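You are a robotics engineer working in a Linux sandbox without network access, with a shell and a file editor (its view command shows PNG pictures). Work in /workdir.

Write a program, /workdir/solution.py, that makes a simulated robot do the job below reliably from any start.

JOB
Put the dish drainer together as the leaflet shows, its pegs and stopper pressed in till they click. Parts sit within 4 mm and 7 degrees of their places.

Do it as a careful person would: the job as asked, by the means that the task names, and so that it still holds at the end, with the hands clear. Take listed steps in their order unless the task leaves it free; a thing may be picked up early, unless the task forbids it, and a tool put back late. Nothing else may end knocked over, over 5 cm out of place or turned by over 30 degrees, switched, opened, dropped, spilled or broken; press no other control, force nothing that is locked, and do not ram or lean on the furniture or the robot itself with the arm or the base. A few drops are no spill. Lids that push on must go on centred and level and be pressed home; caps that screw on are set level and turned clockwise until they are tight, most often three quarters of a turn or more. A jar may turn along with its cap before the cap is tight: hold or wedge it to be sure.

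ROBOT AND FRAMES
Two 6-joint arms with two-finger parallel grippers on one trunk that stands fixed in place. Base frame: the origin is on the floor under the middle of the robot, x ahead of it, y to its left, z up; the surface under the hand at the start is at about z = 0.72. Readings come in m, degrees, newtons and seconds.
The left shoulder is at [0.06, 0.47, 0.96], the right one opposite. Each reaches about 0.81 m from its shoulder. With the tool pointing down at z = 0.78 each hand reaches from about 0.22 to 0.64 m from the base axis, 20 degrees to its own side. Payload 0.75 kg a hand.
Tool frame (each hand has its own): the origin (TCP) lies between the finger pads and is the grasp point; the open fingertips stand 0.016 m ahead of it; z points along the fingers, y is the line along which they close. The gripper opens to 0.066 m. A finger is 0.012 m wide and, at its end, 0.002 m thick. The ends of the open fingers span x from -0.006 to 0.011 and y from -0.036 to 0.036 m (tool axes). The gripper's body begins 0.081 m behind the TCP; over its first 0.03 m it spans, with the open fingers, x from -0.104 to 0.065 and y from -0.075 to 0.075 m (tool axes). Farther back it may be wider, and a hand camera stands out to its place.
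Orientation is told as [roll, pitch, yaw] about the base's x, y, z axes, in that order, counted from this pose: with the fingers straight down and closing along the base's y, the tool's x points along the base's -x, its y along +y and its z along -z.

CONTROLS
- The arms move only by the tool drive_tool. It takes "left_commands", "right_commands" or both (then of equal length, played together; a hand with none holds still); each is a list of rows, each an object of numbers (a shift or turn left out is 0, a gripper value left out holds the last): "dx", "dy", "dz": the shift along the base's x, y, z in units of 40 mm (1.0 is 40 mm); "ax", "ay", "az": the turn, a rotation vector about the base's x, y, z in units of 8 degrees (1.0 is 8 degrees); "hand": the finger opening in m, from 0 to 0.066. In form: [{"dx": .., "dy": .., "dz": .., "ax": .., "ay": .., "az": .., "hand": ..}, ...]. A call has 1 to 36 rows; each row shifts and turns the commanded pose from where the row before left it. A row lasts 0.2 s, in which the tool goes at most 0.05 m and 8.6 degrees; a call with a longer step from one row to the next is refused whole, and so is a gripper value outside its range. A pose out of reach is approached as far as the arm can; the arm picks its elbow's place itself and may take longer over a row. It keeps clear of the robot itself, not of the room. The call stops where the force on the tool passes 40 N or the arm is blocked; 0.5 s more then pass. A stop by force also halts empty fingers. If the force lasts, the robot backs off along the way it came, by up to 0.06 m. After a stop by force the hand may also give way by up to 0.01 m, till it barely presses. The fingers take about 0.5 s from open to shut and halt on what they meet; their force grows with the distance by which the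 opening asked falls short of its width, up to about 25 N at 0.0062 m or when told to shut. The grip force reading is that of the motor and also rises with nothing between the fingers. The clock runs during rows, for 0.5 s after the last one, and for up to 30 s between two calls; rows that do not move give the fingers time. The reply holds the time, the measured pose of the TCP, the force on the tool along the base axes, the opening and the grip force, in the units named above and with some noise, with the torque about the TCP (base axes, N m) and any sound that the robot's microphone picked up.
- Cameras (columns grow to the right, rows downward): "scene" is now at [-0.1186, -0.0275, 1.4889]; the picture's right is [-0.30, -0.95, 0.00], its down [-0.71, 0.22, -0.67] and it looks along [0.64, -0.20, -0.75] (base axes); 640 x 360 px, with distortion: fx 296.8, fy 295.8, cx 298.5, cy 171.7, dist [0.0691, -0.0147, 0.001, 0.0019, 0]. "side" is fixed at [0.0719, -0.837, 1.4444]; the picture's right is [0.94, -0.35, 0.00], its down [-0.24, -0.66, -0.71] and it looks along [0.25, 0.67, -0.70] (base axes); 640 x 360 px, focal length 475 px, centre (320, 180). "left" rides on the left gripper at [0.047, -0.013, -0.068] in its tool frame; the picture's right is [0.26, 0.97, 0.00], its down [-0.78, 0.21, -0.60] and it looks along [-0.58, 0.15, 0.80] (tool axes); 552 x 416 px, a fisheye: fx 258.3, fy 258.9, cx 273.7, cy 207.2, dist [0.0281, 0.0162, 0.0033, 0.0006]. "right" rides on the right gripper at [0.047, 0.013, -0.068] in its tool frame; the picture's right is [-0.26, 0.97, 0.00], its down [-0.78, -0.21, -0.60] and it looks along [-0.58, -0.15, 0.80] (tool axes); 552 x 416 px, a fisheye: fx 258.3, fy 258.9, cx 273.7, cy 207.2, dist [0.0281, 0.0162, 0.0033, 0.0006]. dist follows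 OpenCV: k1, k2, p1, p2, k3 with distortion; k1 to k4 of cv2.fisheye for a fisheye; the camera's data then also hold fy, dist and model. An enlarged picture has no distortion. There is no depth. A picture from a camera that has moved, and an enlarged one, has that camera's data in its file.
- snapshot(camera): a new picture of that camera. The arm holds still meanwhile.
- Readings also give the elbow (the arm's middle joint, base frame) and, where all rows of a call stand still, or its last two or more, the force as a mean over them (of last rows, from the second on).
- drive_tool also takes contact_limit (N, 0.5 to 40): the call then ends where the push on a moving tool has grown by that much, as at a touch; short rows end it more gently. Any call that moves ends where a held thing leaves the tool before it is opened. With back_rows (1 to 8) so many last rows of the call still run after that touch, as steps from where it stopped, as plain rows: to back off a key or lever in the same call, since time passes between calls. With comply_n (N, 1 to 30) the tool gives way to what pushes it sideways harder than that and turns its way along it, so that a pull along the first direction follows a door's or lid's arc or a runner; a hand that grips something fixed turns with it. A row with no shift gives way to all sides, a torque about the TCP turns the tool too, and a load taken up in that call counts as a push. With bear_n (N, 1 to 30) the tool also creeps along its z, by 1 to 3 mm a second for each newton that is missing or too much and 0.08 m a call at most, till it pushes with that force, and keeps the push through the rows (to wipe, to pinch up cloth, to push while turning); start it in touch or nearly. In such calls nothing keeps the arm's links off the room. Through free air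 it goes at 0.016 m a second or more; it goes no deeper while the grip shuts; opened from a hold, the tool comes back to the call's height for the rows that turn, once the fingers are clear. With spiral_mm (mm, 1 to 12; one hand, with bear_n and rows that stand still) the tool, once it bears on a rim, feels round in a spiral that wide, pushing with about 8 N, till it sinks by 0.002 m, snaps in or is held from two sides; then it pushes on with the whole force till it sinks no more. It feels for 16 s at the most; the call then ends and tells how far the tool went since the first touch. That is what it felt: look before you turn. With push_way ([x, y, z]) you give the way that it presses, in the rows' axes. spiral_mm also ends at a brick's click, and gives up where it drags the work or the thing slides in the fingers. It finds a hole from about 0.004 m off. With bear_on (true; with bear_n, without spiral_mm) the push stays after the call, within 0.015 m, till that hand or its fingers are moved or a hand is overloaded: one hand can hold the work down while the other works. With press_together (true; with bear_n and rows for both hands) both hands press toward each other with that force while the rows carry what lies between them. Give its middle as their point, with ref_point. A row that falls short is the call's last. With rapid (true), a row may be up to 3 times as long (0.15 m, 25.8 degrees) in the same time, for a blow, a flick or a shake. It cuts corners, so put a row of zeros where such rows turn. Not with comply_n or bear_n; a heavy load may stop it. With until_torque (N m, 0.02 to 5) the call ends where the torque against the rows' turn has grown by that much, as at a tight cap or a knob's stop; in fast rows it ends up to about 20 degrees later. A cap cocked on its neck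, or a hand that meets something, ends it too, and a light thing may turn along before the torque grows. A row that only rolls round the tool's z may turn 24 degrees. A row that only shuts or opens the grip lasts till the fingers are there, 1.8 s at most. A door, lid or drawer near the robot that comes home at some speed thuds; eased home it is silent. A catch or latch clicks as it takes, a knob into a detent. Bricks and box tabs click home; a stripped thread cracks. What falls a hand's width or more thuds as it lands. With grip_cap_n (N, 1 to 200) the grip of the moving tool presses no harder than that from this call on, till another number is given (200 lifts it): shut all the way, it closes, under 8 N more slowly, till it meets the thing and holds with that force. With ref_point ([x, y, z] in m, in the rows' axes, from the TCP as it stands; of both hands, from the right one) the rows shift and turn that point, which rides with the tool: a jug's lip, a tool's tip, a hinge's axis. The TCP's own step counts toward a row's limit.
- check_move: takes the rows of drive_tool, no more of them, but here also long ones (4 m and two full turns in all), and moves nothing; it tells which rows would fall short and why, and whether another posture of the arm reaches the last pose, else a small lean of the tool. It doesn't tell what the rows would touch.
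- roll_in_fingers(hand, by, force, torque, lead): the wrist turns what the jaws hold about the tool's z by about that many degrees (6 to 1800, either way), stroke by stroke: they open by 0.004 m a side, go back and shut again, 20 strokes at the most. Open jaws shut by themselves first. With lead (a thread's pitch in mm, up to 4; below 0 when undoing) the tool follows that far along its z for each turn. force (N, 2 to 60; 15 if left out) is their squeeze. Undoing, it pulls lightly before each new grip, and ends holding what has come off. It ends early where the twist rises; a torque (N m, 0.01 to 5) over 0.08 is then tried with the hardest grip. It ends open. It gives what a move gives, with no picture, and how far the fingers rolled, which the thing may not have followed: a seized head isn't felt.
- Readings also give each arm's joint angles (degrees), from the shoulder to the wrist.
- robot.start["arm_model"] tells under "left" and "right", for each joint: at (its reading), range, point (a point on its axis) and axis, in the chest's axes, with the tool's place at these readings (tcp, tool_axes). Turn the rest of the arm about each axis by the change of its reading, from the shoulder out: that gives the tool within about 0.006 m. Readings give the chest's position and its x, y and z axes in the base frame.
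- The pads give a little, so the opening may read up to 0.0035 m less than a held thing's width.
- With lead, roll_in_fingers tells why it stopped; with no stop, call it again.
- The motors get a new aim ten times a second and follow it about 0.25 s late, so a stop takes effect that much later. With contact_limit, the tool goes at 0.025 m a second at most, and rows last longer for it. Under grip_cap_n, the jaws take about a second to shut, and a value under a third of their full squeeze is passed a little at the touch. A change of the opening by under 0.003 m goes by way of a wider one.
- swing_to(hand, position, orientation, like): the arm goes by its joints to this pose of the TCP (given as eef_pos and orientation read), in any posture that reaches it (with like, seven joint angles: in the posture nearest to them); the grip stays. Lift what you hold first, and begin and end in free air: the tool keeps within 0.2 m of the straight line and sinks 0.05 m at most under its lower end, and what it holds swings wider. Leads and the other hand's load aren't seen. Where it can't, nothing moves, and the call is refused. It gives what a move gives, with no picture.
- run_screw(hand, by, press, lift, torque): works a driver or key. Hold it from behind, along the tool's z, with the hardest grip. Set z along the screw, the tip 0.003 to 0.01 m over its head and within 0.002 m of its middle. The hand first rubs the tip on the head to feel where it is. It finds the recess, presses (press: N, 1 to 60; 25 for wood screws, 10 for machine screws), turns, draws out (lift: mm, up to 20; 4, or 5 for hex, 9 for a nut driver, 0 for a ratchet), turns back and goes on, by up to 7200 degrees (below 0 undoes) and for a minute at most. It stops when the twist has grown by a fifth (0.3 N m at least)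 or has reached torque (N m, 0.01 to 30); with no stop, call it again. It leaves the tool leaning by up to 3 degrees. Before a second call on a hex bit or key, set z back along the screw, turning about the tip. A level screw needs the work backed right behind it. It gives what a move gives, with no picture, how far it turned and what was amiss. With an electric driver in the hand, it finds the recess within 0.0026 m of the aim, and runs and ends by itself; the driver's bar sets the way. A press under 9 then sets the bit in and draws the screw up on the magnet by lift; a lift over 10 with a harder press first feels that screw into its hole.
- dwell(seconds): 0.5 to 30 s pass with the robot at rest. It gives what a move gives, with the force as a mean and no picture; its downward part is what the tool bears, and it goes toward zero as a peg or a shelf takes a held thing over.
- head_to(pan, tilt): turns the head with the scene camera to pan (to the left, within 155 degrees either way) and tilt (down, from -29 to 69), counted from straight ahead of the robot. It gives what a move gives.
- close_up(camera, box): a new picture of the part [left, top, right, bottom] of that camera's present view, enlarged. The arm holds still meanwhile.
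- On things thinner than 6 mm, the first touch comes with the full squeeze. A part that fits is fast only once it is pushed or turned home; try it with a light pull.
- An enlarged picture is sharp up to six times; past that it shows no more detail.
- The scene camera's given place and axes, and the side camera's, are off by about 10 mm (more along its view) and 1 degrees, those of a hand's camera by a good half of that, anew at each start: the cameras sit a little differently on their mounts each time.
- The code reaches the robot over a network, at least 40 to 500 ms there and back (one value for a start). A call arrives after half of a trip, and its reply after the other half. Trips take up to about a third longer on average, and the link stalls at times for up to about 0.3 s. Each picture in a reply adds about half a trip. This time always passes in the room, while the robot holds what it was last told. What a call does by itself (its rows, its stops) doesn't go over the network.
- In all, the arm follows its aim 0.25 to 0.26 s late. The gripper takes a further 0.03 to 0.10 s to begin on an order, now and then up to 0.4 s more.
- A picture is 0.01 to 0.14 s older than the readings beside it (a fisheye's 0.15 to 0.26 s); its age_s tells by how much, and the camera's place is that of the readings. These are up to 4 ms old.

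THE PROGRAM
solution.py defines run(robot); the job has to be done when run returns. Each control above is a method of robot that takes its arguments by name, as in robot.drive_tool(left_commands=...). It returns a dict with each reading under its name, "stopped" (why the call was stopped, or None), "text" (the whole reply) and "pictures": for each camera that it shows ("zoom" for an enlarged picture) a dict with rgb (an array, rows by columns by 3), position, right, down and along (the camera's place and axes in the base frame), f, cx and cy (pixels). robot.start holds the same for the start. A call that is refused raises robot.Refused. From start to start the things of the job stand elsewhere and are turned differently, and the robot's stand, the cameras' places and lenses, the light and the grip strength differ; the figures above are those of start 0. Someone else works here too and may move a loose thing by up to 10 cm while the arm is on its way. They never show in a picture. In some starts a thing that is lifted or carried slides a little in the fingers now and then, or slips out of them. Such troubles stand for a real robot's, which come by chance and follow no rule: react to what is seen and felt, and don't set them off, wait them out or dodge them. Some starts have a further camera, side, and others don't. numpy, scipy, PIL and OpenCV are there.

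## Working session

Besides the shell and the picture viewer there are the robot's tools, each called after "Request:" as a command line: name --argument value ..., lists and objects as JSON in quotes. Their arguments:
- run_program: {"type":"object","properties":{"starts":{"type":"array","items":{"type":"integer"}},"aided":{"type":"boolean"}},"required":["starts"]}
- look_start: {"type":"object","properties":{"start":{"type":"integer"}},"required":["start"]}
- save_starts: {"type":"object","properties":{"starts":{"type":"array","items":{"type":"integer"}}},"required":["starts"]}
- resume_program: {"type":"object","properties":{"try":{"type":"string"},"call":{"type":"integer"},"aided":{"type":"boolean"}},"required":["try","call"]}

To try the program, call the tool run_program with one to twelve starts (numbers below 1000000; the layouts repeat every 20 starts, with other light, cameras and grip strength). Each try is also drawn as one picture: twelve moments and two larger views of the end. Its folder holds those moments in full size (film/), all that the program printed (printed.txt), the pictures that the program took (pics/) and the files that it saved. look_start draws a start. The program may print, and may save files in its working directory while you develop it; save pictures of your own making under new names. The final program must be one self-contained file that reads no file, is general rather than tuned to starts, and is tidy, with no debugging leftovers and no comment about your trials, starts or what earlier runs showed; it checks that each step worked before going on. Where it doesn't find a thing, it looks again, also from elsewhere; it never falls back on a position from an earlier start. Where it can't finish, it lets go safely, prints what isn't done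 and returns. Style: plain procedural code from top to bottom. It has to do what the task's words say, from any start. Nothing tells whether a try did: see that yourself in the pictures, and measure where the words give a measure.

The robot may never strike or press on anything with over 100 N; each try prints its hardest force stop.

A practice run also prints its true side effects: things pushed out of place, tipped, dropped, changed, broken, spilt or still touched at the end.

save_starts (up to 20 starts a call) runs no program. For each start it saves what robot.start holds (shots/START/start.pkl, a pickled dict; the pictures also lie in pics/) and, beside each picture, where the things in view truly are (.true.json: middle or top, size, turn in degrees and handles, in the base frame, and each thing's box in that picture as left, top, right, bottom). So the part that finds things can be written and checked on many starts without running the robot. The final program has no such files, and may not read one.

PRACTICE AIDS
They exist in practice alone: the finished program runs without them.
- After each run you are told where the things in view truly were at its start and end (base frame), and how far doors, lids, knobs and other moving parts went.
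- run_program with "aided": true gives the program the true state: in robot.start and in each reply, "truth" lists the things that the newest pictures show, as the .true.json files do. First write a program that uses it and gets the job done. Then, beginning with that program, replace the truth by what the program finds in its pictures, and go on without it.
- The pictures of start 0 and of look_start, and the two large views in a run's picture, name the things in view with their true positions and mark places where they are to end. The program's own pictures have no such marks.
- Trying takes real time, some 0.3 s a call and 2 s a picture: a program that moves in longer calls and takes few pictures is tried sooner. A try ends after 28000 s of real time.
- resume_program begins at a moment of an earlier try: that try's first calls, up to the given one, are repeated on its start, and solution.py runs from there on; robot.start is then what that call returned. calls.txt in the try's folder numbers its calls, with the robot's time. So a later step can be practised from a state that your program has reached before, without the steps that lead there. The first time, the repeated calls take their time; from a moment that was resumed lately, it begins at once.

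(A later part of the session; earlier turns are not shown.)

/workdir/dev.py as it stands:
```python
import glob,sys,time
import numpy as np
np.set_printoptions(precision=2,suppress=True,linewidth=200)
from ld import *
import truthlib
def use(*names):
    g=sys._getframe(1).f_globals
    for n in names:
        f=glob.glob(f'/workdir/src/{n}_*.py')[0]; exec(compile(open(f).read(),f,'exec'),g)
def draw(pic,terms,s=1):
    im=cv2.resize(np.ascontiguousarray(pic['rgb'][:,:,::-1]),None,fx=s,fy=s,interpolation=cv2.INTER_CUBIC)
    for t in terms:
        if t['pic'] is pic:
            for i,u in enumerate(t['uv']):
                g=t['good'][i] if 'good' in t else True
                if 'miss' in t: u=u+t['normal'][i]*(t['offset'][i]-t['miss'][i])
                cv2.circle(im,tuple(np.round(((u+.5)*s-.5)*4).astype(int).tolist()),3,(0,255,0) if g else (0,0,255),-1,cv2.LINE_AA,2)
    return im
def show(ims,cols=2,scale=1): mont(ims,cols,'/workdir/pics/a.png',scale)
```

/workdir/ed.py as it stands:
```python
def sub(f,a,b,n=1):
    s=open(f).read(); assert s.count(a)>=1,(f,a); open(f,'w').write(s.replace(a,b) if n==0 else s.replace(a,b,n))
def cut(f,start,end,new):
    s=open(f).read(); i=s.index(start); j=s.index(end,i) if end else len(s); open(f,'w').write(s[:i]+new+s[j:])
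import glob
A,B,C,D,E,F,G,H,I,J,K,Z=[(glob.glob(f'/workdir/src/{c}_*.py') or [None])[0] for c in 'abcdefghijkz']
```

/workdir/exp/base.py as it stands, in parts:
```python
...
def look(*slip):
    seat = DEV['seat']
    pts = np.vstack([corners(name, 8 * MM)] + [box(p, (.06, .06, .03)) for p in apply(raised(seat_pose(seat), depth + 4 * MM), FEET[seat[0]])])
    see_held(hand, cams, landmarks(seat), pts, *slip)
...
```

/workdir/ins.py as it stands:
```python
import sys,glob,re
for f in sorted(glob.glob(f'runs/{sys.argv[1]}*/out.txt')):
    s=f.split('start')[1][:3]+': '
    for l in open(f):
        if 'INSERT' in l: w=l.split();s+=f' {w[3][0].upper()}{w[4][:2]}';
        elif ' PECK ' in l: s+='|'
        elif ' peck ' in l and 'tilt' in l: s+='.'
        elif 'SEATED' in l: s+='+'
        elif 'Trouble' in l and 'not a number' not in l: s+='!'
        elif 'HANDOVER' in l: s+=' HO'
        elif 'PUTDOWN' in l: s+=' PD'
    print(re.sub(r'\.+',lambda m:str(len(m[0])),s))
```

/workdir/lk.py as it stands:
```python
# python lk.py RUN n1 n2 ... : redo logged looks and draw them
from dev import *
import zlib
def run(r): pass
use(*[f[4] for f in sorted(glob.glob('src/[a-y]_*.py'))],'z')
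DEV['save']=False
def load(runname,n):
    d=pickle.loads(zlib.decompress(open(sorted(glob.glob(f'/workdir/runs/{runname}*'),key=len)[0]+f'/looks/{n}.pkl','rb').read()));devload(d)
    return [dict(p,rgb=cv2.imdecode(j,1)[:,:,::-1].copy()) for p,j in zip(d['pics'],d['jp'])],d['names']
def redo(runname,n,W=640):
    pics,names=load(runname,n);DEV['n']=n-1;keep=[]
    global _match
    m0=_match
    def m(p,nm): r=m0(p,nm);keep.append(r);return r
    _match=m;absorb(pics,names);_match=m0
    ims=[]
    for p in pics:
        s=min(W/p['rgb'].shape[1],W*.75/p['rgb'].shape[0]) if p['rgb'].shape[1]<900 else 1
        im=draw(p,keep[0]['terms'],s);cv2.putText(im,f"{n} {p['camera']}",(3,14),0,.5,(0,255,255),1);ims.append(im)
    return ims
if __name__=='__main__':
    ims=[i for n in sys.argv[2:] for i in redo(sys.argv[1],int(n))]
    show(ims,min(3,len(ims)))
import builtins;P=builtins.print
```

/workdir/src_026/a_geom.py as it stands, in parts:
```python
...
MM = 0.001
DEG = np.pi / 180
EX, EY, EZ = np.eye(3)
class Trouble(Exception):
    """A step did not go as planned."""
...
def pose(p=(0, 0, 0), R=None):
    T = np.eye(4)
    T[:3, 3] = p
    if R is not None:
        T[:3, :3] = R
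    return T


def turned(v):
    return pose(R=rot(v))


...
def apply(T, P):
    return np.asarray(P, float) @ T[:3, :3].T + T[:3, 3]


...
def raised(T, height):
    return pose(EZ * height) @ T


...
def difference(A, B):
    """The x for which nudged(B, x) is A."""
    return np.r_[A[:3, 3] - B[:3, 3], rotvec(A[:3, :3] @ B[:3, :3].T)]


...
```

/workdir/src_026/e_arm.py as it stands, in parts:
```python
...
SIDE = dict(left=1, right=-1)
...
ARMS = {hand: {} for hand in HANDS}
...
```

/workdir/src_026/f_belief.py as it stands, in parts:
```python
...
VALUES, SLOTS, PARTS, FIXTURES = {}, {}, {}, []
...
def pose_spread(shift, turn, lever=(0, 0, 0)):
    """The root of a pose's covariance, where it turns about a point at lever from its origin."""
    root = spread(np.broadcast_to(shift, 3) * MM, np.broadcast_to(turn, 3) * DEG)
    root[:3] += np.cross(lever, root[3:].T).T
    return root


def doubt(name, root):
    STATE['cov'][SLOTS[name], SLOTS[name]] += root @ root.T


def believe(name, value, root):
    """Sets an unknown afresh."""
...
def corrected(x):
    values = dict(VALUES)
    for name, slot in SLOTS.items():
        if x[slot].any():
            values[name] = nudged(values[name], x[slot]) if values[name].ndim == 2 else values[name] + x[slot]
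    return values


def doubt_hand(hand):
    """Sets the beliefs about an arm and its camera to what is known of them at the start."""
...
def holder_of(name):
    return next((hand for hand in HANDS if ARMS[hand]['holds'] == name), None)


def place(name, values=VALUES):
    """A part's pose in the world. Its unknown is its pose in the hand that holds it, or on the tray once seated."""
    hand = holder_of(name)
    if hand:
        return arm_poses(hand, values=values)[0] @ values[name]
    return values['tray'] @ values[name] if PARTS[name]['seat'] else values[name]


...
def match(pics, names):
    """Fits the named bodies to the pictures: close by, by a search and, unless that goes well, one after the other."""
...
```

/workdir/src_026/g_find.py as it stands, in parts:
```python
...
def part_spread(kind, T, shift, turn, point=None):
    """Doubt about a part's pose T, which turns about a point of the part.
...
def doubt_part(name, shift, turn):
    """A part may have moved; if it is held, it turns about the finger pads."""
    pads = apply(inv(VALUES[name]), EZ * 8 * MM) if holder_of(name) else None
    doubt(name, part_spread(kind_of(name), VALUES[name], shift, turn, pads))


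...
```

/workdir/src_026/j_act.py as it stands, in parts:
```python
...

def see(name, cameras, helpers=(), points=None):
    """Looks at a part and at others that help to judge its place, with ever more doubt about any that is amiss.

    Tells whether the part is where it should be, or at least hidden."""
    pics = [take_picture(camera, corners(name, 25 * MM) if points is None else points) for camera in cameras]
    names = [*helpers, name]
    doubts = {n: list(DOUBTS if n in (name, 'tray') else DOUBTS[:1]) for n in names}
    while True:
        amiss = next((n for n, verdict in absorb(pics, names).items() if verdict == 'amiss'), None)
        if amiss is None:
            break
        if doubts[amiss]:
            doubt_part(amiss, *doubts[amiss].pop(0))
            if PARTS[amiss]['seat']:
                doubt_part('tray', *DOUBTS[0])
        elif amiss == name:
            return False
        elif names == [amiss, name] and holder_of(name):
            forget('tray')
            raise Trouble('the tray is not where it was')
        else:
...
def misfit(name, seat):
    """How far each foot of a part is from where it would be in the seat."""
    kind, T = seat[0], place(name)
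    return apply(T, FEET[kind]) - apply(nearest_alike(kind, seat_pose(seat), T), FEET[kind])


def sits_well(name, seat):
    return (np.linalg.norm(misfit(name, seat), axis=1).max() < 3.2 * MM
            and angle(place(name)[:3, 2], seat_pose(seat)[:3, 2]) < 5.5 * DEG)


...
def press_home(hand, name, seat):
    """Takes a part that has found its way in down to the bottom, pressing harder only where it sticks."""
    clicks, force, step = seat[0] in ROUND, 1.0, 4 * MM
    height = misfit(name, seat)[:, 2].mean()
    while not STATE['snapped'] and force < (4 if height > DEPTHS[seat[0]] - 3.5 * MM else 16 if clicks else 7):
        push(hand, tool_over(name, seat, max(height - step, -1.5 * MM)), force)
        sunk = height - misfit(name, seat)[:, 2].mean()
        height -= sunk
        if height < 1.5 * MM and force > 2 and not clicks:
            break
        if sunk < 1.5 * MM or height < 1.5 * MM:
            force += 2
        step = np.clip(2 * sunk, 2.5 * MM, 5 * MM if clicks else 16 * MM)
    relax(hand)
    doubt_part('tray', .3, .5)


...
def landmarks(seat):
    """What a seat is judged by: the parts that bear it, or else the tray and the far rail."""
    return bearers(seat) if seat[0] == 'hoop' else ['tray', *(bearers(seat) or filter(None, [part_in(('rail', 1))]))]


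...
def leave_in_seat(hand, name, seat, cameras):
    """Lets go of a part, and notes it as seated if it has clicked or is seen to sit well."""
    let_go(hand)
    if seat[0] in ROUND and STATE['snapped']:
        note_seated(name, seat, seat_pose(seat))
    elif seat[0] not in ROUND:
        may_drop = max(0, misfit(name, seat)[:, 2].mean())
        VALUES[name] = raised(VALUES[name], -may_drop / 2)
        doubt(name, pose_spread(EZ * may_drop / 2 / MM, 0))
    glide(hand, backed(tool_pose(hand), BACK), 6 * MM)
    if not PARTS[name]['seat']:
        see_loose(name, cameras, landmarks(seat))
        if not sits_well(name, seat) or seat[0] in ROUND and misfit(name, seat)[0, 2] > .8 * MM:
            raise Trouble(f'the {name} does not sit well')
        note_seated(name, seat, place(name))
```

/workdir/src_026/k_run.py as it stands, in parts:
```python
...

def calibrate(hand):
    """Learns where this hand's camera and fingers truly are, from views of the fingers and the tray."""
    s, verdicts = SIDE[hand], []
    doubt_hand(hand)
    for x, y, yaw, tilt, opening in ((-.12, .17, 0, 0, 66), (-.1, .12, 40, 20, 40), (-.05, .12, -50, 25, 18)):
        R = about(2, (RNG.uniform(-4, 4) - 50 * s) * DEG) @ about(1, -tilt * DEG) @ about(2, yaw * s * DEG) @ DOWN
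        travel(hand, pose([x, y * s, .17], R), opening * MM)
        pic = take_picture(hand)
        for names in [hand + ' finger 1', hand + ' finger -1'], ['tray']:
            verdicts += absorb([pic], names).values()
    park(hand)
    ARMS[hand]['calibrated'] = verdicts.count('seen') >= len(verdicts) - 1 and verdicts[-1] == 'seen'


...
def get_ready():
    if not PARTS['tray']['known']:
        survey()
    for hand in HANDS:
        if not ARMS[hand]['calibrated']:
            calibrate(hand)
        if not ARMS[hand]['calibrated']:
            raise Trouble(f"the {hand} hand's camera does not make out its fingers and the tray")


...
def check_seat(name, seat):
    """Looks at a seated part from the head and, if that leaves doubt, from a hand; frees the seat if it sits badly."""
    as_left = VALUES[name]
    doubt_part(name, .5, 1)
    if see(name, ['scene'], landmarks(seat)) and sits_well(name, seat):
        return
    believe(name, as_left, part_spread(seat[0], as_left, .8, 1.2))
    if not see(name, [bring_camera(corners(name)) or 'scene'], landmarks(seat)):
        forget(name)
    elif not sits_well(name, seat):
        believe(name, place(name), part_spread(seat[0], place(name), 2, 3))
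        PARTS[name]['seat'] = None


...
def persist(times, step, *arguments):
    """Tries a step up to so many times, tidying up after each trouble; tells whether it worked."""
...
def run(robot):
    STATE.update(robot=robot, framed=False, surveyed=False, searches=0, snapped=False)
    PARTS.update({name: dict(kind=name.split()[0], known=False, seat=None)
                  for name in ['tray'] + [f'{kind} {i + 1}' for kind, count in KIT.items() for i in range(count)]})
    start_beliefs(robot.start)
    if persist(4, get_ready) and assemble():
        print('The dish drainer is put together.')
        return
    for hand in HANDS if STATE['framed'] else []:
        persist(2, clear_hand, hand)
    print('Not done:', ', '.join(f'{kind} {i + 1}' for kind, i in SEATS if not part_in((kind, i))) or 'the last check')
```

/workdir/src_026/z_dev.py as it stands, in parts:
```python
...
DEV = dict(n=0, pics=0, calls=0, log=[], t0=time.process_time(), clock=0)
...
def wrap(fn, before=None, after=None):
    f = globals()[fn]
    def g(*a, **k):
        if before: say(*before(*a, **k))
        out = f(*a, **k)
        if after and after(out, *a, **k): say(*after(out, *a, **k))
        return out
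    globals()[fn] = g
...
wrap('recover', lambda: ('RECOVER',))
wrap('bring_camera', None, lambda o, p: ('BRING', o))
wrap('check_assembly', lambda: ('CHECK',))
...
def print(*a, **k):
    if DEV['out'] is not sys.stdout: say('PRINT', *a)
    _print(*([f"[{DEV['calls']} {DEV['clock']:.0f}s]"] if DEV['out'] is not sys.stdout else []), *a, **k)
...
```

View /workdir/pics/a.png

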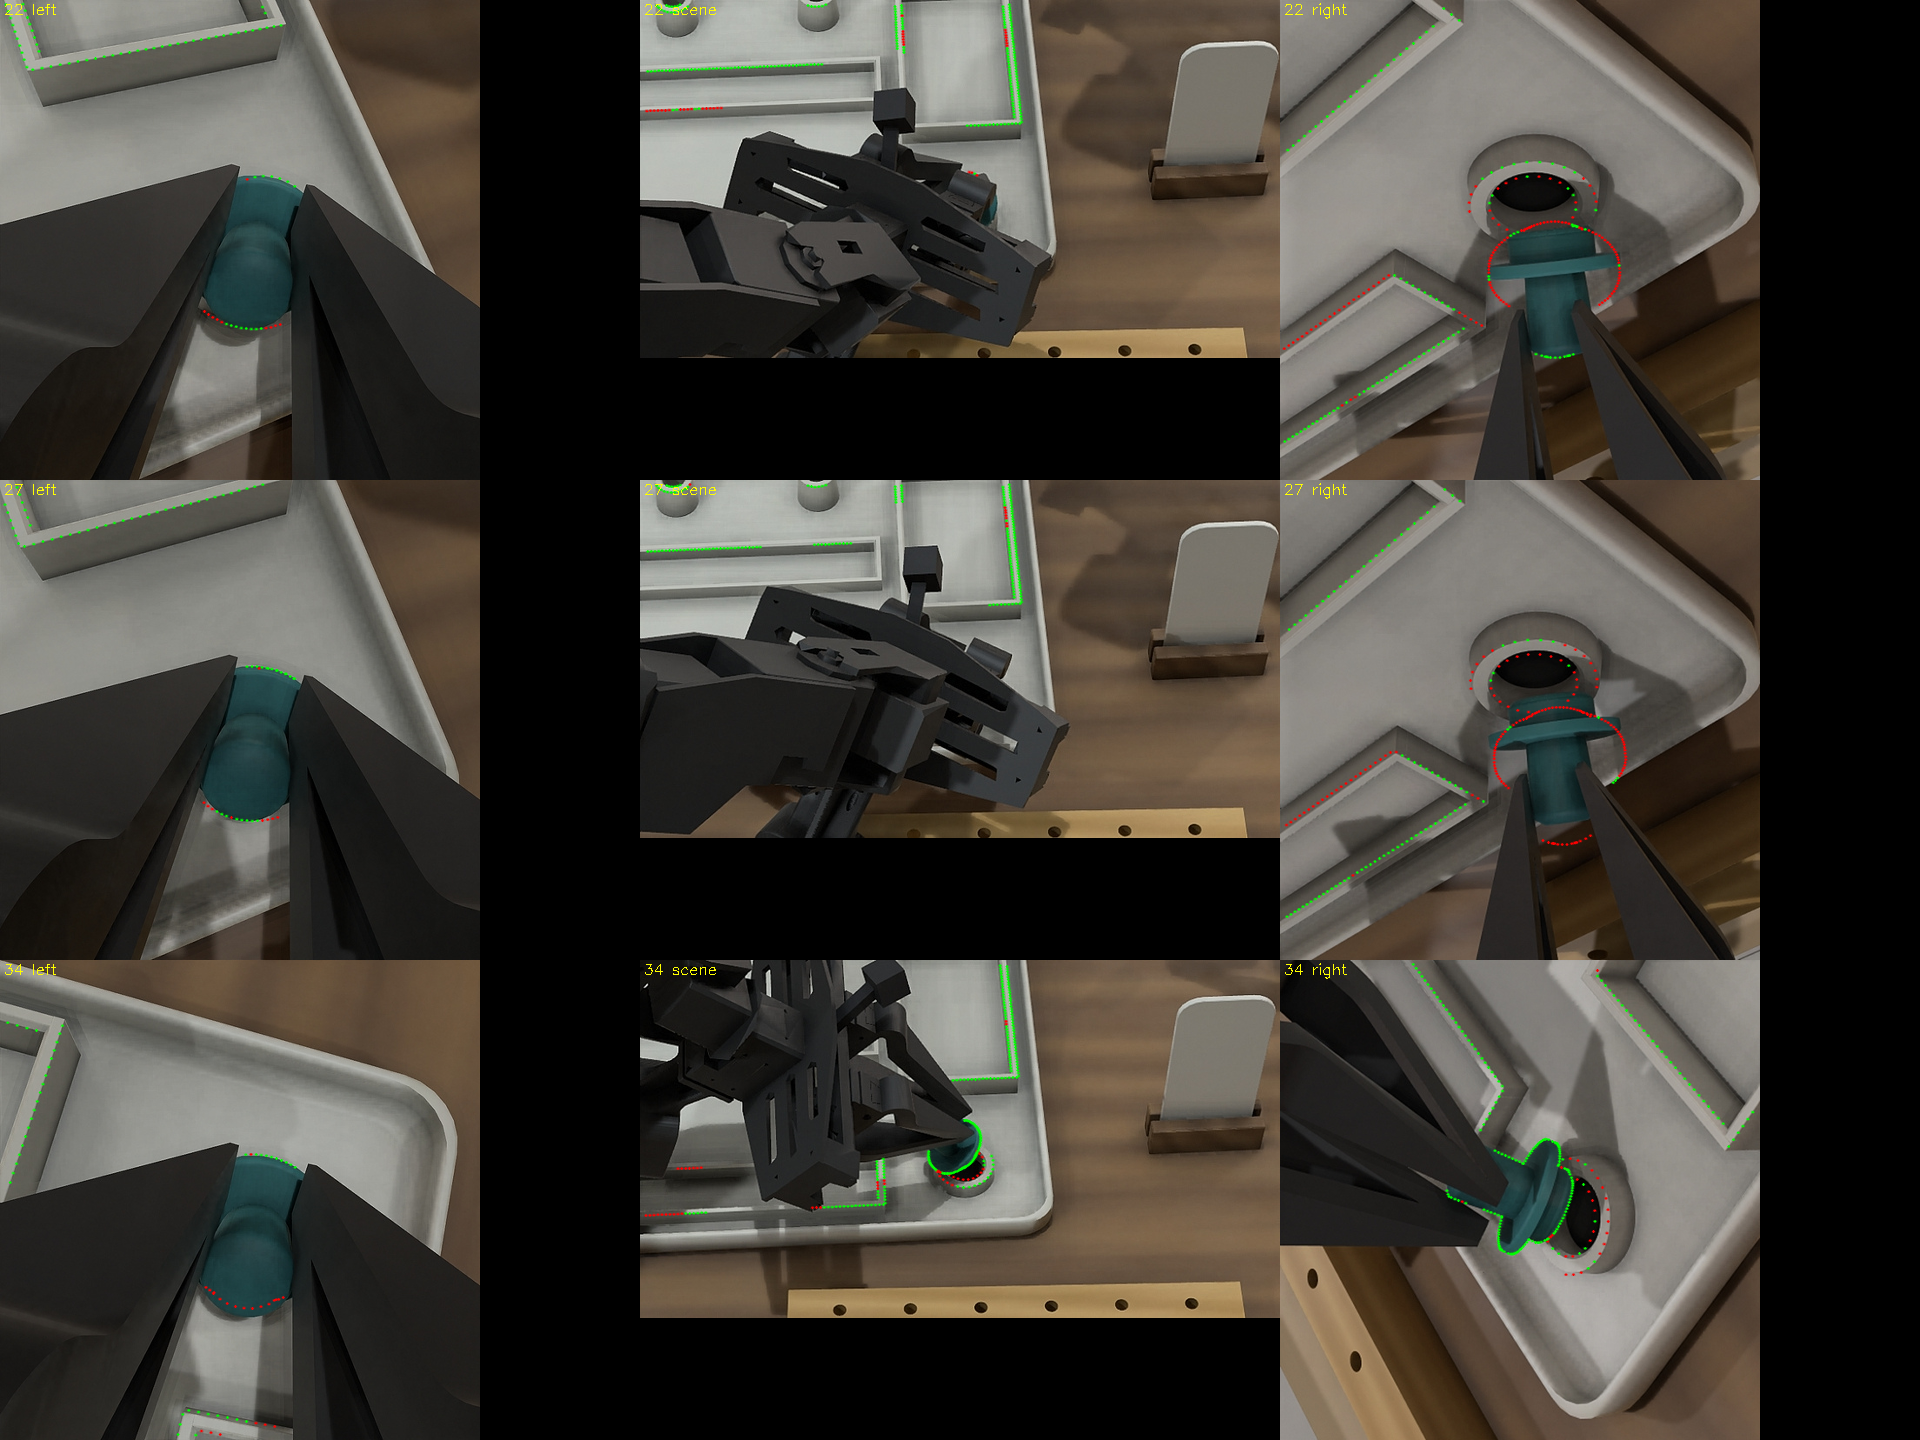

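```bash
cd /workdir && cat > e6.py <<'EOF'
from ed import *
sub(J,'''def see(name, cameras''','''def try_turns(pics, names):
    """The last of these parts, which a hand holds, may have turned far between the pads; takes the turn that fits best."""
    name = names[-1]
    held = VALUES[name]
    pads = apply(held, ARMS[holder_of(name)]['grip']['point'])
    fits = []
    for turn in np.arange(-42, 43, 14) * DEG:
        VALUES[name] = pose(pads) @ turned(EY * turn) @ pose(-pads) @ held
        result = match(pics, names)
        fits.append((result['share'][-1] - .1 * abs(turn), corrected(result['x'])[name]))
    share, best = max(fits, key=lambda row: row[0])
    VALUES[name] = best if share > .6 else held


def see(name, cameras''')
sub(J,'''        if doubts[amiss]:
            doubt_part(amiss''','''        if holder_of(amiss) and len(doubts[amiss]) == 2:
            try_turns(pics, names)
        if doubts[amiss]:
            doubt_part(amiss''')
sub(J,'''        may_drop = max(0, misfit(name, seat)[:, 2].mean())
        VALUES[name] = raised(VALUES[name], -may_drop / 2)
        doubt(name, pose_spread(EZ * may_drop / 2 / MM, 0))
''','''        height = misfit(name, seat)[:, 2].mean()
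        VALUES[name] = raised(VALUES[name], -min(height, height / 2))
        doubt(name, pose_spread(EZ * height / 2 / MM, 0))
''')
sub(K,'''    as_left = VALUES[name]
    doubt_part(name, .5, 1)
    if see(name, ['scene'], landmarks(seat)) and sits_well(name, seat):
        return
    believe(name, as_left, part_spread(seat[0], as_left, .8, 1.2))
    if not see(''','''    as_left = VALUES[name]
    leaning_in_seat = part_spread(seat[0], as_left, .6, (2, 1, .5), EZ * 10 * MM)
    believe(name, as_left, leaning_in_seat)
    if see(name, ['scene'], landmarks(seat)) and sits_well(name, seat):
        return
    believe(name, as_left, leaning_in_seat)
    if not see(''')
sub(K,'''def calibrate(hand):
    """Learns where this hand's camera and fingers truly are, from views of the fingers and the tray."""
    s, verdicts = SIDE[hand], []
    doubt_hand(hand)
    for x, y, yaw, tilt, opening in ((-.12, .17, 0, 0, 66), (-.1, .12, 40, 20, 40), (-.05, .12, -50, 25, 18)):
''','''# The left hand's x, y, yaw and tilt for its first views of the tray; the right hand's are their mirror images.
FIRST_VIEWS = [(-.12, .17, 0, 0), (-.1, .12, 40, 20), (-.05, .12, -50, 25)]


def calibrate(hand):
    """Learns where this hand's camera and fingers truly are, from views of the fingers and the tray."""
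    s, verdicts = SIDE[hand], []
    doubt_hand(hand)
    for (x, y, yaw, tilt), opening in zip(FIRST_VIEWS, (66, 40, 18)):
''')
sub(K,'''        if not ARMS[hand]['calibrated']:
            raise Trouble(''','''        if not ARMS[hand]['calibrated']:
            FIRST_VIEWS.append(FIRST_VIEWS.pop(0))
            raise Trouble(''')
sub(K,"persist(4, get_ready)","persist(7, get_ready)")
sub(Z,"wrap('bring_camera'","wrap('try_turns', lambda *a: ('TRYTURNS',))\nwrap('bring_camera'")
EOF
python e6.py; cat > se.py <<'EOF'
# python se.py RUN look... : redo a whole see() on logged pictures
from lk import *
import lk
for n in sys.argv[2:]:
    pics,names=load(sys.argv[1],n); it=iter(pics); lk.take_picture=lambda *a: next(it); DEV['n']=int(n)-1
    T0=place(names[-1]); t0=time.process_time()
    ok=see(names[-1],[p['camera'] for p in pics],names[:-1])
    P(n,ok,difference(place(names[-1]),T0)/np.repeat([MM,DEG],3),'%.0fs'%(time.process_time()-t0))
EOF
python se.py 026_start418 22 27 32; python ins.py 026 | tail -30
```

```text
[0 0s] L22 l:tray=52/52 l:stopper1=14/24 s:tray=199/230 s:stopper1=1/4 r:tray=93/144 r:stopper1=25/101 odd 3.3 l1.1mm/0.27 r0.0mm/0.01 tray:HIDDEN stopper 1:AMISS 2.7s
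[0 0s] L23 l:tray=25/68 l:stopper1=14/25 s:tray=195/223 r:tray=100/144 r:stopper1=24/111 odd 2.0 l0.0mm/0.00 r0.0mm/0.00 tray:HIDDEN stopper 1:AMISS 2.4s
[0 0s] TRYTURNS
[0 0s] L24 l:tray=51/51 l:stopper1=23/23 s:tray=199/230 r:tray=90/145 r:stopper1=127/133 odd 3.1 l12.4mm/2.64 r3.5mm/0.65  2.0s
22 True [ -4.22  -2.87  -7.81 -26.21 -35.91  -0.26] 26s
[0 0s] L27 l:tray=41/41 l:stopper1=23/32 s:tray=168/176 r:tray=89/147 r:stopper1=7/98 odd 2.9 l0.0mm/0.01 r0.0mm/0.00 tray:HIDDEN stopper 1:AMISS 2.9s
[0 0s] L28 l:tray=41/41 l:stopper1=12/25 s:tray=168/177 r:tray=94/143 r:stopper1=32/97 odd 3.6 l0.0mm/0.00 r0.0mm/0.00 tray:HIDDEN stopper 1:AMISS 3.0s
[0 0s] TRYTURNS
[0 0s] L29 l:tray=38/40 l:stopper1=24/24 s:tray=168/176 r:tray=94/143 r:stopper1=126/127 odd 3.4 l9.9mm/1.97 r3.9mm/0.84  2.1s
27 True [ -1.92  -2.69  -9.9  -17.04 -28.07  -2.67] 25s
[0 0s] L32 l:tray=34/40 l:stopper1=23/33 s:tray=157/198 s:stopper1=25/71 r:tray=80/110 r:stopper1=3/100 odd 2.9 l0.1mm/0.01 r0.0mm/0.00 tray:HIDDEN stopper 1:AMISS 3.1s
[0 0s] L33 l:tray=34/37 l:stopper1=16/27 s:tray=153/193 s:stopper1=22/73 r:tray=81/104 r:stopper1=30/108 odd 3.9 l0.0mm/0.00 r0.0mm/0.00 tray:HIDDEN stopper 1:AMISS 2.9s
[0 0s] TRYTURNS
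[0 0s] L34 l:tray=34/40 l:stopper1=11/26 s:tray=156/199 s:stopper1=78/83 r:tray=82/106 r:stopper1=125/131 odd 3.0 l8.3mm/1.63 r3.5mm/1.89  2.3s
32 True [  1.72  -0.2  -11.31 -32.5    0.7    1.9 ] 27s
400:  Rst1|+ Rra1|+ Lra1|+ Lho1|1|+ Lho1|+ Lho1|+ Lho1|+ Lho1|+ Lho1|+ Rpe1|+ Rpe1|+ Rpe1|+ Rcu1|+ Rdi1|+
401:  Rst1|+ Lra1|+ Lra1|+ Lho1|+ Lho1|+ Lho1|+ Lho1|1|+ Lho1|+ Lho1|+ Rpe1|+ HO Lpe1|+ Rpe1|+ Rcu1|+ Rdi1|+
402:  PD Rst1|+ Lra1|+ Lra1|+ Lho1|+ Lho1|+ Lho1|+ Lho1|+ Lho1|+ Lho1|+ Rpe1|+ HO Lpe1|+ Rpe1||+ Rcu1|+ Rdi1|+ Rho1|1|1|1|1|1|1! HO HO Rho1|1|1|1|+
403:  Rst1|+ Lra1|+ PD Lra1|+ Lho1|+ Lho1|+ Lho1|+ Lho1|+ Lho1|+ Lho1|+ HO Lpe1|+ HO Lpe1|+ Rpe1|+! Rcu1||1|+ Rdi1||1||1||+
407: !! HO PD Rst1|+ Rra1|+ Rra1|+ Lho1|+ Lho1|+ Lho1|+ Lho1|+ Lho1|+ Lho1|! Lho1|+ Rpe1|+ Rpe1|+ Rpe1|+ Rcu1|+ Rdi1|+
408:  Rst1|+ Lra1|+ Rra1|+ Lho1|1|+ Lho1|+ Lho1|+ Lho1|+ Lho1|1|+ Lho1|+ Rpe1||1||1|+ HO Lpe1|+ Rpe1|+ Rcu1|+ Rdi1|+
409:  Rst1|+ Lra1|+ Lra1||+ Lho1|1|1|1|1! HO HO Lho1|+ Lho1|+ Lho1|+ Lho1|+ Lho1|+ Lho1|+ Rpe1|+ HO Lpe1||1||1||1||+ HO HO Rpe1|+ Rcu1|+ Rdi1|+
410:  HO Lst1|+ Lra1|+ Lra1|+ Lho1|+ Lho1|+ Lho1|+ Lho1|+ Lho1|+ Lho1|1|1|1|1|1|1|+ HO Lpe1|+ HO Lpe1|+ Rpe1|+ Rcu1|+ Rdi1|+
412:  Rst1|+ Lra1|+ HO HO PD Lra1|+ Lho1|+ Lho1|+ Lho1|+ Lho1|+ Lho1|+ Lho1|+ HO Lpe1|+ HO Lpe1|+ Rpe1||1||1||1||1|+ Rcu1|+ Rdi1|+
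416:  Rst1|+ Lra1|+ Lra1|+ Lho1|+ Lho1|+ Lho1|+ Lho1|+ Lho1|+ Lho1|+ Rpe1|+ HO Lpe1|+ Rpe1|+ Rcu1|+ Rdi1|+
418:  Lst! Lst! Lst1||1|+ Lra1|+ Lra1|+ Lho1|+ Lho1|1|1|1|+ Lho1|+ Lho1|1|1|+ Lho1|+ Lho1|+ HO Lpe1|+ HO Lpe1|+ Rpe1|+ Rcu1|+ Rdi1|+
419:  Rst1|+ Rra1|+ Lra1|+ Lho1|+ Lho1|+ Lho1|+ Lho1|+ Lho1|+ Lho1|+ Rpe1|+ HO Lpe1|+ Rpe1|+ Rcu1|+ Rdi1|+
```

```bash
cd /workdir && cat > sh.py <<'EOF'
import sys,re
L=open(f'runs/{sys.argv[1]}/out.txt').read().split('\n')
idx=[i for i,l in enumerate(L) if 'INSERT' in l]
i=idx[int(sys.argv[2])]
for l in L[i:]:
    if not re.search(r'\] L\d+ ',l) or 'AMISS' in l: print(re.sub(r'^\[\d+ ','[',l)[:150])
    if 'SEATED' in l or 'Trouble' in l: break
EOF
python sh.py 026_start410 8; python sh.py 026_start412 11;  python sh.py 026_start409 11
```

```text
[551s] INSERT left hoop 1 z [-0.18 -0.19 -0.97] q [-30.  51.  52. -15.  81. -25.]
[558s] held [-0.4 -2.  38.5 -0.4 -2.2 37.7] tilt [0.5 0.4]
[558s] slant [-0.06 -0.45  1.  ]
[563s] peck [ 1.2 -3.5 31.8  1.2 -3.8 32.3] tilt [-0.3  0.4]
[563s] held [ 1.3 -3.4 32.2  1.3 -3.9 32.8] tilt [-0.3  0.4]
[568s] PECK [ 2.4 -1.6 23.4  2.4 -1.6 24.2] tilt [-0.4  0.7]
[571s] peck [ 1.  -2.1 31.6  1.  -2.1 32.3] tilt [-0.4  0.2]
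[571s] held [ 0.9 -0.2 31.8  0.9 -0.2 32.3] tilt [-0.2 -0.8]
[576s] PECK [-3.8 -3.5 23.5 -3.8 -4.  23.4] tilt [0.1 0.8]
[580s] peck [ 2.2 -2.8 31.6  2.2 -2.6 32.5] tilt [-0.5  0.2]
[580s] held [ 2.9 -1.7 31.3  2.9 -1.2 33. ] tilt [-0.9 -0.4]
[585s] PECK [-1.6  4.  13.4 -1.6  4.1 13. ] tilt [ 0.2 -0.1]
[588s] peck [ 0.2 -2.9 29.9  0.2 -2.8 30.4] tilt [-0.2 -0.1]
[588s] held [ 3.5 -8.9 28.5  3.4 -8.4 32.3] tilt [-2.2  3.4]
[595s] PECK [ 1.3  2.1 23.6  1.3  2.2 24.4] tilt [-0.5  0.3]
[598s] peck [ 1.9 -3.5 33.7  1.9 -3.3 34.8] tilt [-0.6  0.4]
[598s] held [ 1.7 -3.5 33.7  1.6 -3.4 34.6] tilt [-0.5  0.2]
[603s] PECK [-0.4  3.7 18.5 -0.4  3.7 18.1] tilt [0.2 0.1]
[606s] peck [-2.3 -1.5 26.2 -2.3 -1.6 25.8] tilt [0.2 0.1]
[606s] held [-2.3 -5.1 26.5 -2.3 -5.2 26.1] tilt [0.2 2.2]
[612s] PECK [ 3.5 -0.1 26.8  3.5 -0.1 28.1] tilt [-0.8  0.6]
[615s] peck [ 1.2 -2.9 30.   1.2 -2.4 30.4] tilt [-0.2  0.1]
[615s] held [ 1.2 -2.5 30.3  1.2 -2.1 30.5] tilt [-0.1 -0.1]
[621s] PECK [ 1.3  1.  21.2  1.3  0.6 21.2] tilt [-0.   0.1]
[622s] push 1.0 [-0.4  2.  15.3 -0.4  1.8 15.3] tilt [-0.  -0.5] [-0.8, 0.7, -1.1]
[625s] push 1.0 [0.  1.1 2.8 0.  1.2 2.9] tilt [-0.  -0.5] [3.5, -2.2, 3.1]
[627s] push 1.0 [ 0.9 -2.1  0.1  0.9 -2.   0.5] tilt [-0.2  0.3] [14.3, -9.4, 11.7]
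[629s] push 3.0 [1.1 2.1 0.  1.  2.2 0.3] tilt [-0.2 -0.4] [-15.2, 8.4, 6.5]
[630s] held [ 0.7 -0.8  5.1  0.7 -0.5  5.4] tilt [-0.2  1. ]
[634s] push 1.0 [-0.2  0.3  0.  -0.2  0.8  0.2] tilt [-0.1 -0.1] [-17.9, 11.3, 0.7]
[636s] push 3.0 [ 0.5 -0.1 -0.3  0.5 -0.5  0.1] tilt [-0.3 -0.2] [-5.9, 2.1, 7.9]
[637s] held [0.3 0.8 0.1 0.3 0.7 0.4] tilt [-0.2 -1. ]
[641s] fingers left 21 -> 20.4
[644s] SEATED hoop 1 [0.4 0.4 0.1 0.4 0.1 0.2] tilt [-0.  -0.2] tray [ 0.1 -0.3] -0.2
[1097s] INSERT right peg 2 z [ 0.55  0.57 -0.61] q [ 38.  63.  41.  14.  29. -21.]
[1113s] held [ 4.6  1.4 35.1] tilt [-2.3 -1.1]
[1113s] slant [0.23 0.21 1.  ]
[1118s] peck [ 3.5  1.6 31.9] tilt [-0.6 -0.2]
[1118s] held [ 3.3  1.3 32. ] tilt [-0.5 -0.4]
[1126s] PECK [ 1.9 -0.4 23.5] tilt [-0.7 -0.3]
[1130s] PECK [-0.9  0.2 19.2] tilt [-0.4 -0.3]
[1133s] peck [ 3.8  2.6 35.4] tilt [-0.8 -0.7]
[1133s] held [ 4.3  2.4 35.1] tilt [-0.9 -0.8]
[1140s] PECK [ 1.8  0.6 24.8] tilt [-0.7 -0.6]
[1144s] PECK [-0.3  0.8 22.5] tilt [-0.6 -0.4]
[1147s] peck [ 3.3  1.9 31.2] tilt [-0.7 -0.3]
[1147s] held [ 3.7  2.1 31.1] tilt [-1.1 -0.6]
[1155s] PECK [-0.6  0.3 21.3] tilt [-0.5 -0.3]
[1159s] PECK [ 1.4  1.4 28.8] tilt [-0.8 -0.7]
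[1162s] peck [ 1.   2.6 29.5] tilt [-0.2 -0.3]
[1162s] held [ 0.9  2.5 29.5] tilt [-0.6 -0.8]
[1170s] PECK [-1.  -0.1 22.1] tilt [-0.4 -0.4]
[1174s] PECK [ 2.4  0.5 29.3] tilt [-0.9 -0.6]
[1177s] peck [ 2.7  2.  26.4] tilt [-0.2 -0.3]
[1177s] held [ 1.8  1.6 26.1] tilt [-0.1 -0.3]
[1184s] PECK [-2.2 -2.2 15.3] tilt [ 0. -0.]
[1187s] push 1.0 [-0.6 -1.  14.3] tilt [-0.   0.1] [-7.9, -4.1, 4.3]
[1189s] push 3.0 [-1.5 -2.   9.8] tilt [0.3 0.5] [-10.9, -8.0, 4.1]
[1191s] push 3.0 [-0.4 -0.7  6.7] tilt [-0.2  0.3] [0.4, 0.3, 7.1]
[1193s] push 3.0 [ 0.1 -0.1  6.6] tilt [-0.2  0.1] [-8.4, -5.6, 7.8]
[1196s] push 5.0 [-0.9 -2.3  5.7] tilt [-0.   0.7] [-1.3, -0.3, 8.9]
[1198s] drive_tool HEARD snap STOPPED None
[1198s] push 7.0 [-3.3 -5.   1.5] tilt [0.4 1.1] [8.1, 7.2, 11.2]
[1200s] fingers right 28 -> 28.1
[1203s] SEATED peg 2 [-0.  0.  0.] tilt [0. 0.] tray [-38.4  12.4] 1.4
[824s] INSERT left peg 2 z [ 0.42 -0.25 -0.87] q [-32.  38.  77.  -0.  35.  -8.]
[843s] held [-2.1 -1.  37.7] tilt [1.  1.1]
[843s] slant [ 0.33 -0.32  1.  ]
[847s] peck [ 2.1 -2.  26.6] tilt [-0.2  0.2]
[847s] held [ 2.1 -1.8 26.2] tilt [-0.3  0.1]
[853s] PECK [ 0.   0.6 19.6] tilt [-0.4  0.1]
[857s] PECK [ 0.2 -1.6 22.7] tilt [-0.6  0.3]
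[860s] peck [ 3.2 -5.2 31.1] tilt [-0.6  0.6]
[860s] held [ 4.3 -5.6 31. ] tilt [-1.1  0.8]
[866s] PECK [ 3.2 -0.2 21.6] tilt [-0.8  0.4]
[870s] PECK [ 0.8 -1.1 19.4] tilt [-0.6  0.4]
[873s] peck [ 4.3 -1.1 29.3] tilt [-0.6  0.2]
[873s] held [ 4.8 -0.8 29.6] tilt [-1.  0.]
[878s] PECK [ 1.1 -0.9 21.8] tilt [-0.5  0.4]
[882s] PECK [ 0.  -0.3 19.7] tilt [-0.4  0.2]
[886s] peck [ 2.7 -2.9 29.6] tilt [-0.5  0.3]
[886s] held [ 2.6 -3.3 30. ] tilt [-0.3  0.4]
[892s] PECK [ 0.1  1.2 20.1] tilt [-0.3  0.3]
[896s] PECK [-0.9  0.9 18.4] tilt [-0.4  0.3]
[898s] push 1.0 [-1.4  0.9 14.5] tilt [ 0.2 -0.1] [-11.4, 6.8, 2.5]
[900s] push 1.0 [ 1.8 -1.4 13.5] tilt [-0.5  0.3] [2.2, -0.9, 5.7]
[902s] push 3.0 [-2.5  0.7  9.2] tilt [ 0.4 -0.1] [-4.0, 2.9, 3.1]
[905s] push 3.0 [ 0.2 -1.3  7.1] tilt [-0.2  0.2] [2.8, -2.6, 9.0]
[907s] push 3.0 [ 0.  -1.   6.6] tilt [-0.1  0.1] [-0.4, 0.9, 8.7]
[908s] push 5.0 [-2.2  0.8  4.7] tilt [ 0.2 -0.1] [4.1, -3.4, 9.8]
[910s] drive_tool HEARD snap STOPPED None
[910s] push 5.0 [-2.4  1.   1.8] tilt [ 0.3 -0.2] [-3.1, 2.3, 9.3]
[913s] fingers left 28 -> 27.7
[916s] SEATED peg 2 [0. 0. 0.] tilt [0. 0.] tray [ 0.  -0.2] 0.1
```

```bash
cd /workdir && ls && wc -l src/*.py && diff -r src src_026 | head -200
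```

```text
an1.py
an2.py
an3.py
an4.py
an5.py
an6.py
an7.py
an8.py
ba2.py
ba_base.py
ba_f.py
ba_fing.py
ba_p.py
cal.py
cm.py
cr.py
cr2.py
dev.py
dg.py
dry.py
e1.py
e2.py
e3.py
e30.py
e31.py
e4.py
e5.py
e6.py
ed.py
exp
exp1.py
exp2.py
exp3.py
exp4.py
explib.py
explib2.py
fd.py
fda.sh
fr.py
fr2.py
fr3.py
fr4.py
fr5.py
fr6.py
fs.py
fs2.py
ins.py
jl.py
keys.py
kin.py
lc.py
ld.py
lk.py
mont.py
mos.py
mv.py
o1.txt
o2.txt
pics
pk.py
pl.py
plan.py
q.py
rd.py
reg.py
runs
sba.py
se.py
seg.sh
sh.py
shots
simstart.py
solution.py
src
src_017
src_018
src_023
src_024
src_025
src_026
src_old
start0
sv.py
t.py
t1.py
t2.py
t3.py
t4.py
t5.py
t6.py
truthlib.py
tv.py
vis0.py
viscore.py
worlds
    96 src/a_geom.py
   138 src/b_shape.py
   110 src/c_models.py
   284 src/d_vision.py
   158 src/e_arm.py
   247 src/f_belief.py
   298 src/g_find.py
   323 src/h_plan.py
   182 src/i_choose.py
   363 src/j_act.py
   240 src/k_run.py
   110 src/z_dev.py
  2549 total
diff -r src/j_act.py src_026/j_act.py
37,50d36
< def try_turns(pics, names):
<     """The last of these parts, which a hand holds, may have turned far between the pads; takes the turn that fits best."""
<     name = names[-1]
<     held = VALUES[name]
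<     pads = apply(held, ARMS[holder_of(name)]['grip']['point'])
<     fits = []
<     for turn in np.arange(-42, 43, 14) * DEG:
<         VALUES[name] = pose(pads) @ turned(EY * turn) @ pose(-pads) @ held
<         result = match(pics, names)
<         fits.append((result['share'][-1] - .1 * abs(turn), corrected(result['x'])[name]))
<     share, best = max(fits, key=lambda row: row[0])
<     VALUES[name] = best if share > .6 else held
< 
< 
62,63d47
<         if holder_of(amiss) and len(doubts[amiss]) == 2:
<             try_turns(pics, names)
355,357c339,341
<         height = misfit(name, seat)[:, 2].mean()
<         VALUES[name] = raised(VALUES[name], -min(height, height / 2))
<         doubt(name, pose_spread(EZ * height / 2 / MM, 0))
---
>         may_drop = max(0, misfit(name, seat)[:, 2].mean())
>         VALUES[name] = raised(VALUES[name], -may_drop / 2)
>         doubt(name, pose_spread(EZ * may_drop / 2 / MM, 0))
diff -r src/k_run.py src_026/k_run.py
5,8d4
< # The left hand's x, y, yaw and tilt for its first views of the tray; the right hand's are their mirror images.
< FIRST_VIEWS = [(-.12, .17, 0, 0), (-.1, .12, 40, 20), (-.05, .12, -50, 25)]
< 
< 
13c9
<     for (x, y, yaw, tilt), opening in zip(FIRST_VIEWS, (66, 40, 18)):
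---
>     for x, y, yaw, tilt, opening in ((-.12, .17, 0, 0, 66), (-.1, .12, 40, 20, 40), (-.05, .12, -50, 25, 18)):
49d44
<             FIRST_VIEWS.append(FIRST_VIEWS.pop(0))
173,174c168
<     leaning_in_seat = part_spread(seat[0], as_left, .6, (2, 1, .5), EZ * 10 * MM)
<     believe(name, as_left, leaning_in_seat)
---
>     doubt_part(name, .5, 1)
177c171
<     believe(name, as_left, leaning_in_seat)
---
>     believe(name, as_left, part_spread(seat[0], as_left, .8, 1.2))
235c229
<     if persist(7, get_ready) and assemble():
---
>     if persist(4, get_ready) and assemble():
diff -r src/z_dev.py src_026/z_dev.py
92d91
< wrap('try_turns', lambda *a: ('TRYTURNS',))
```

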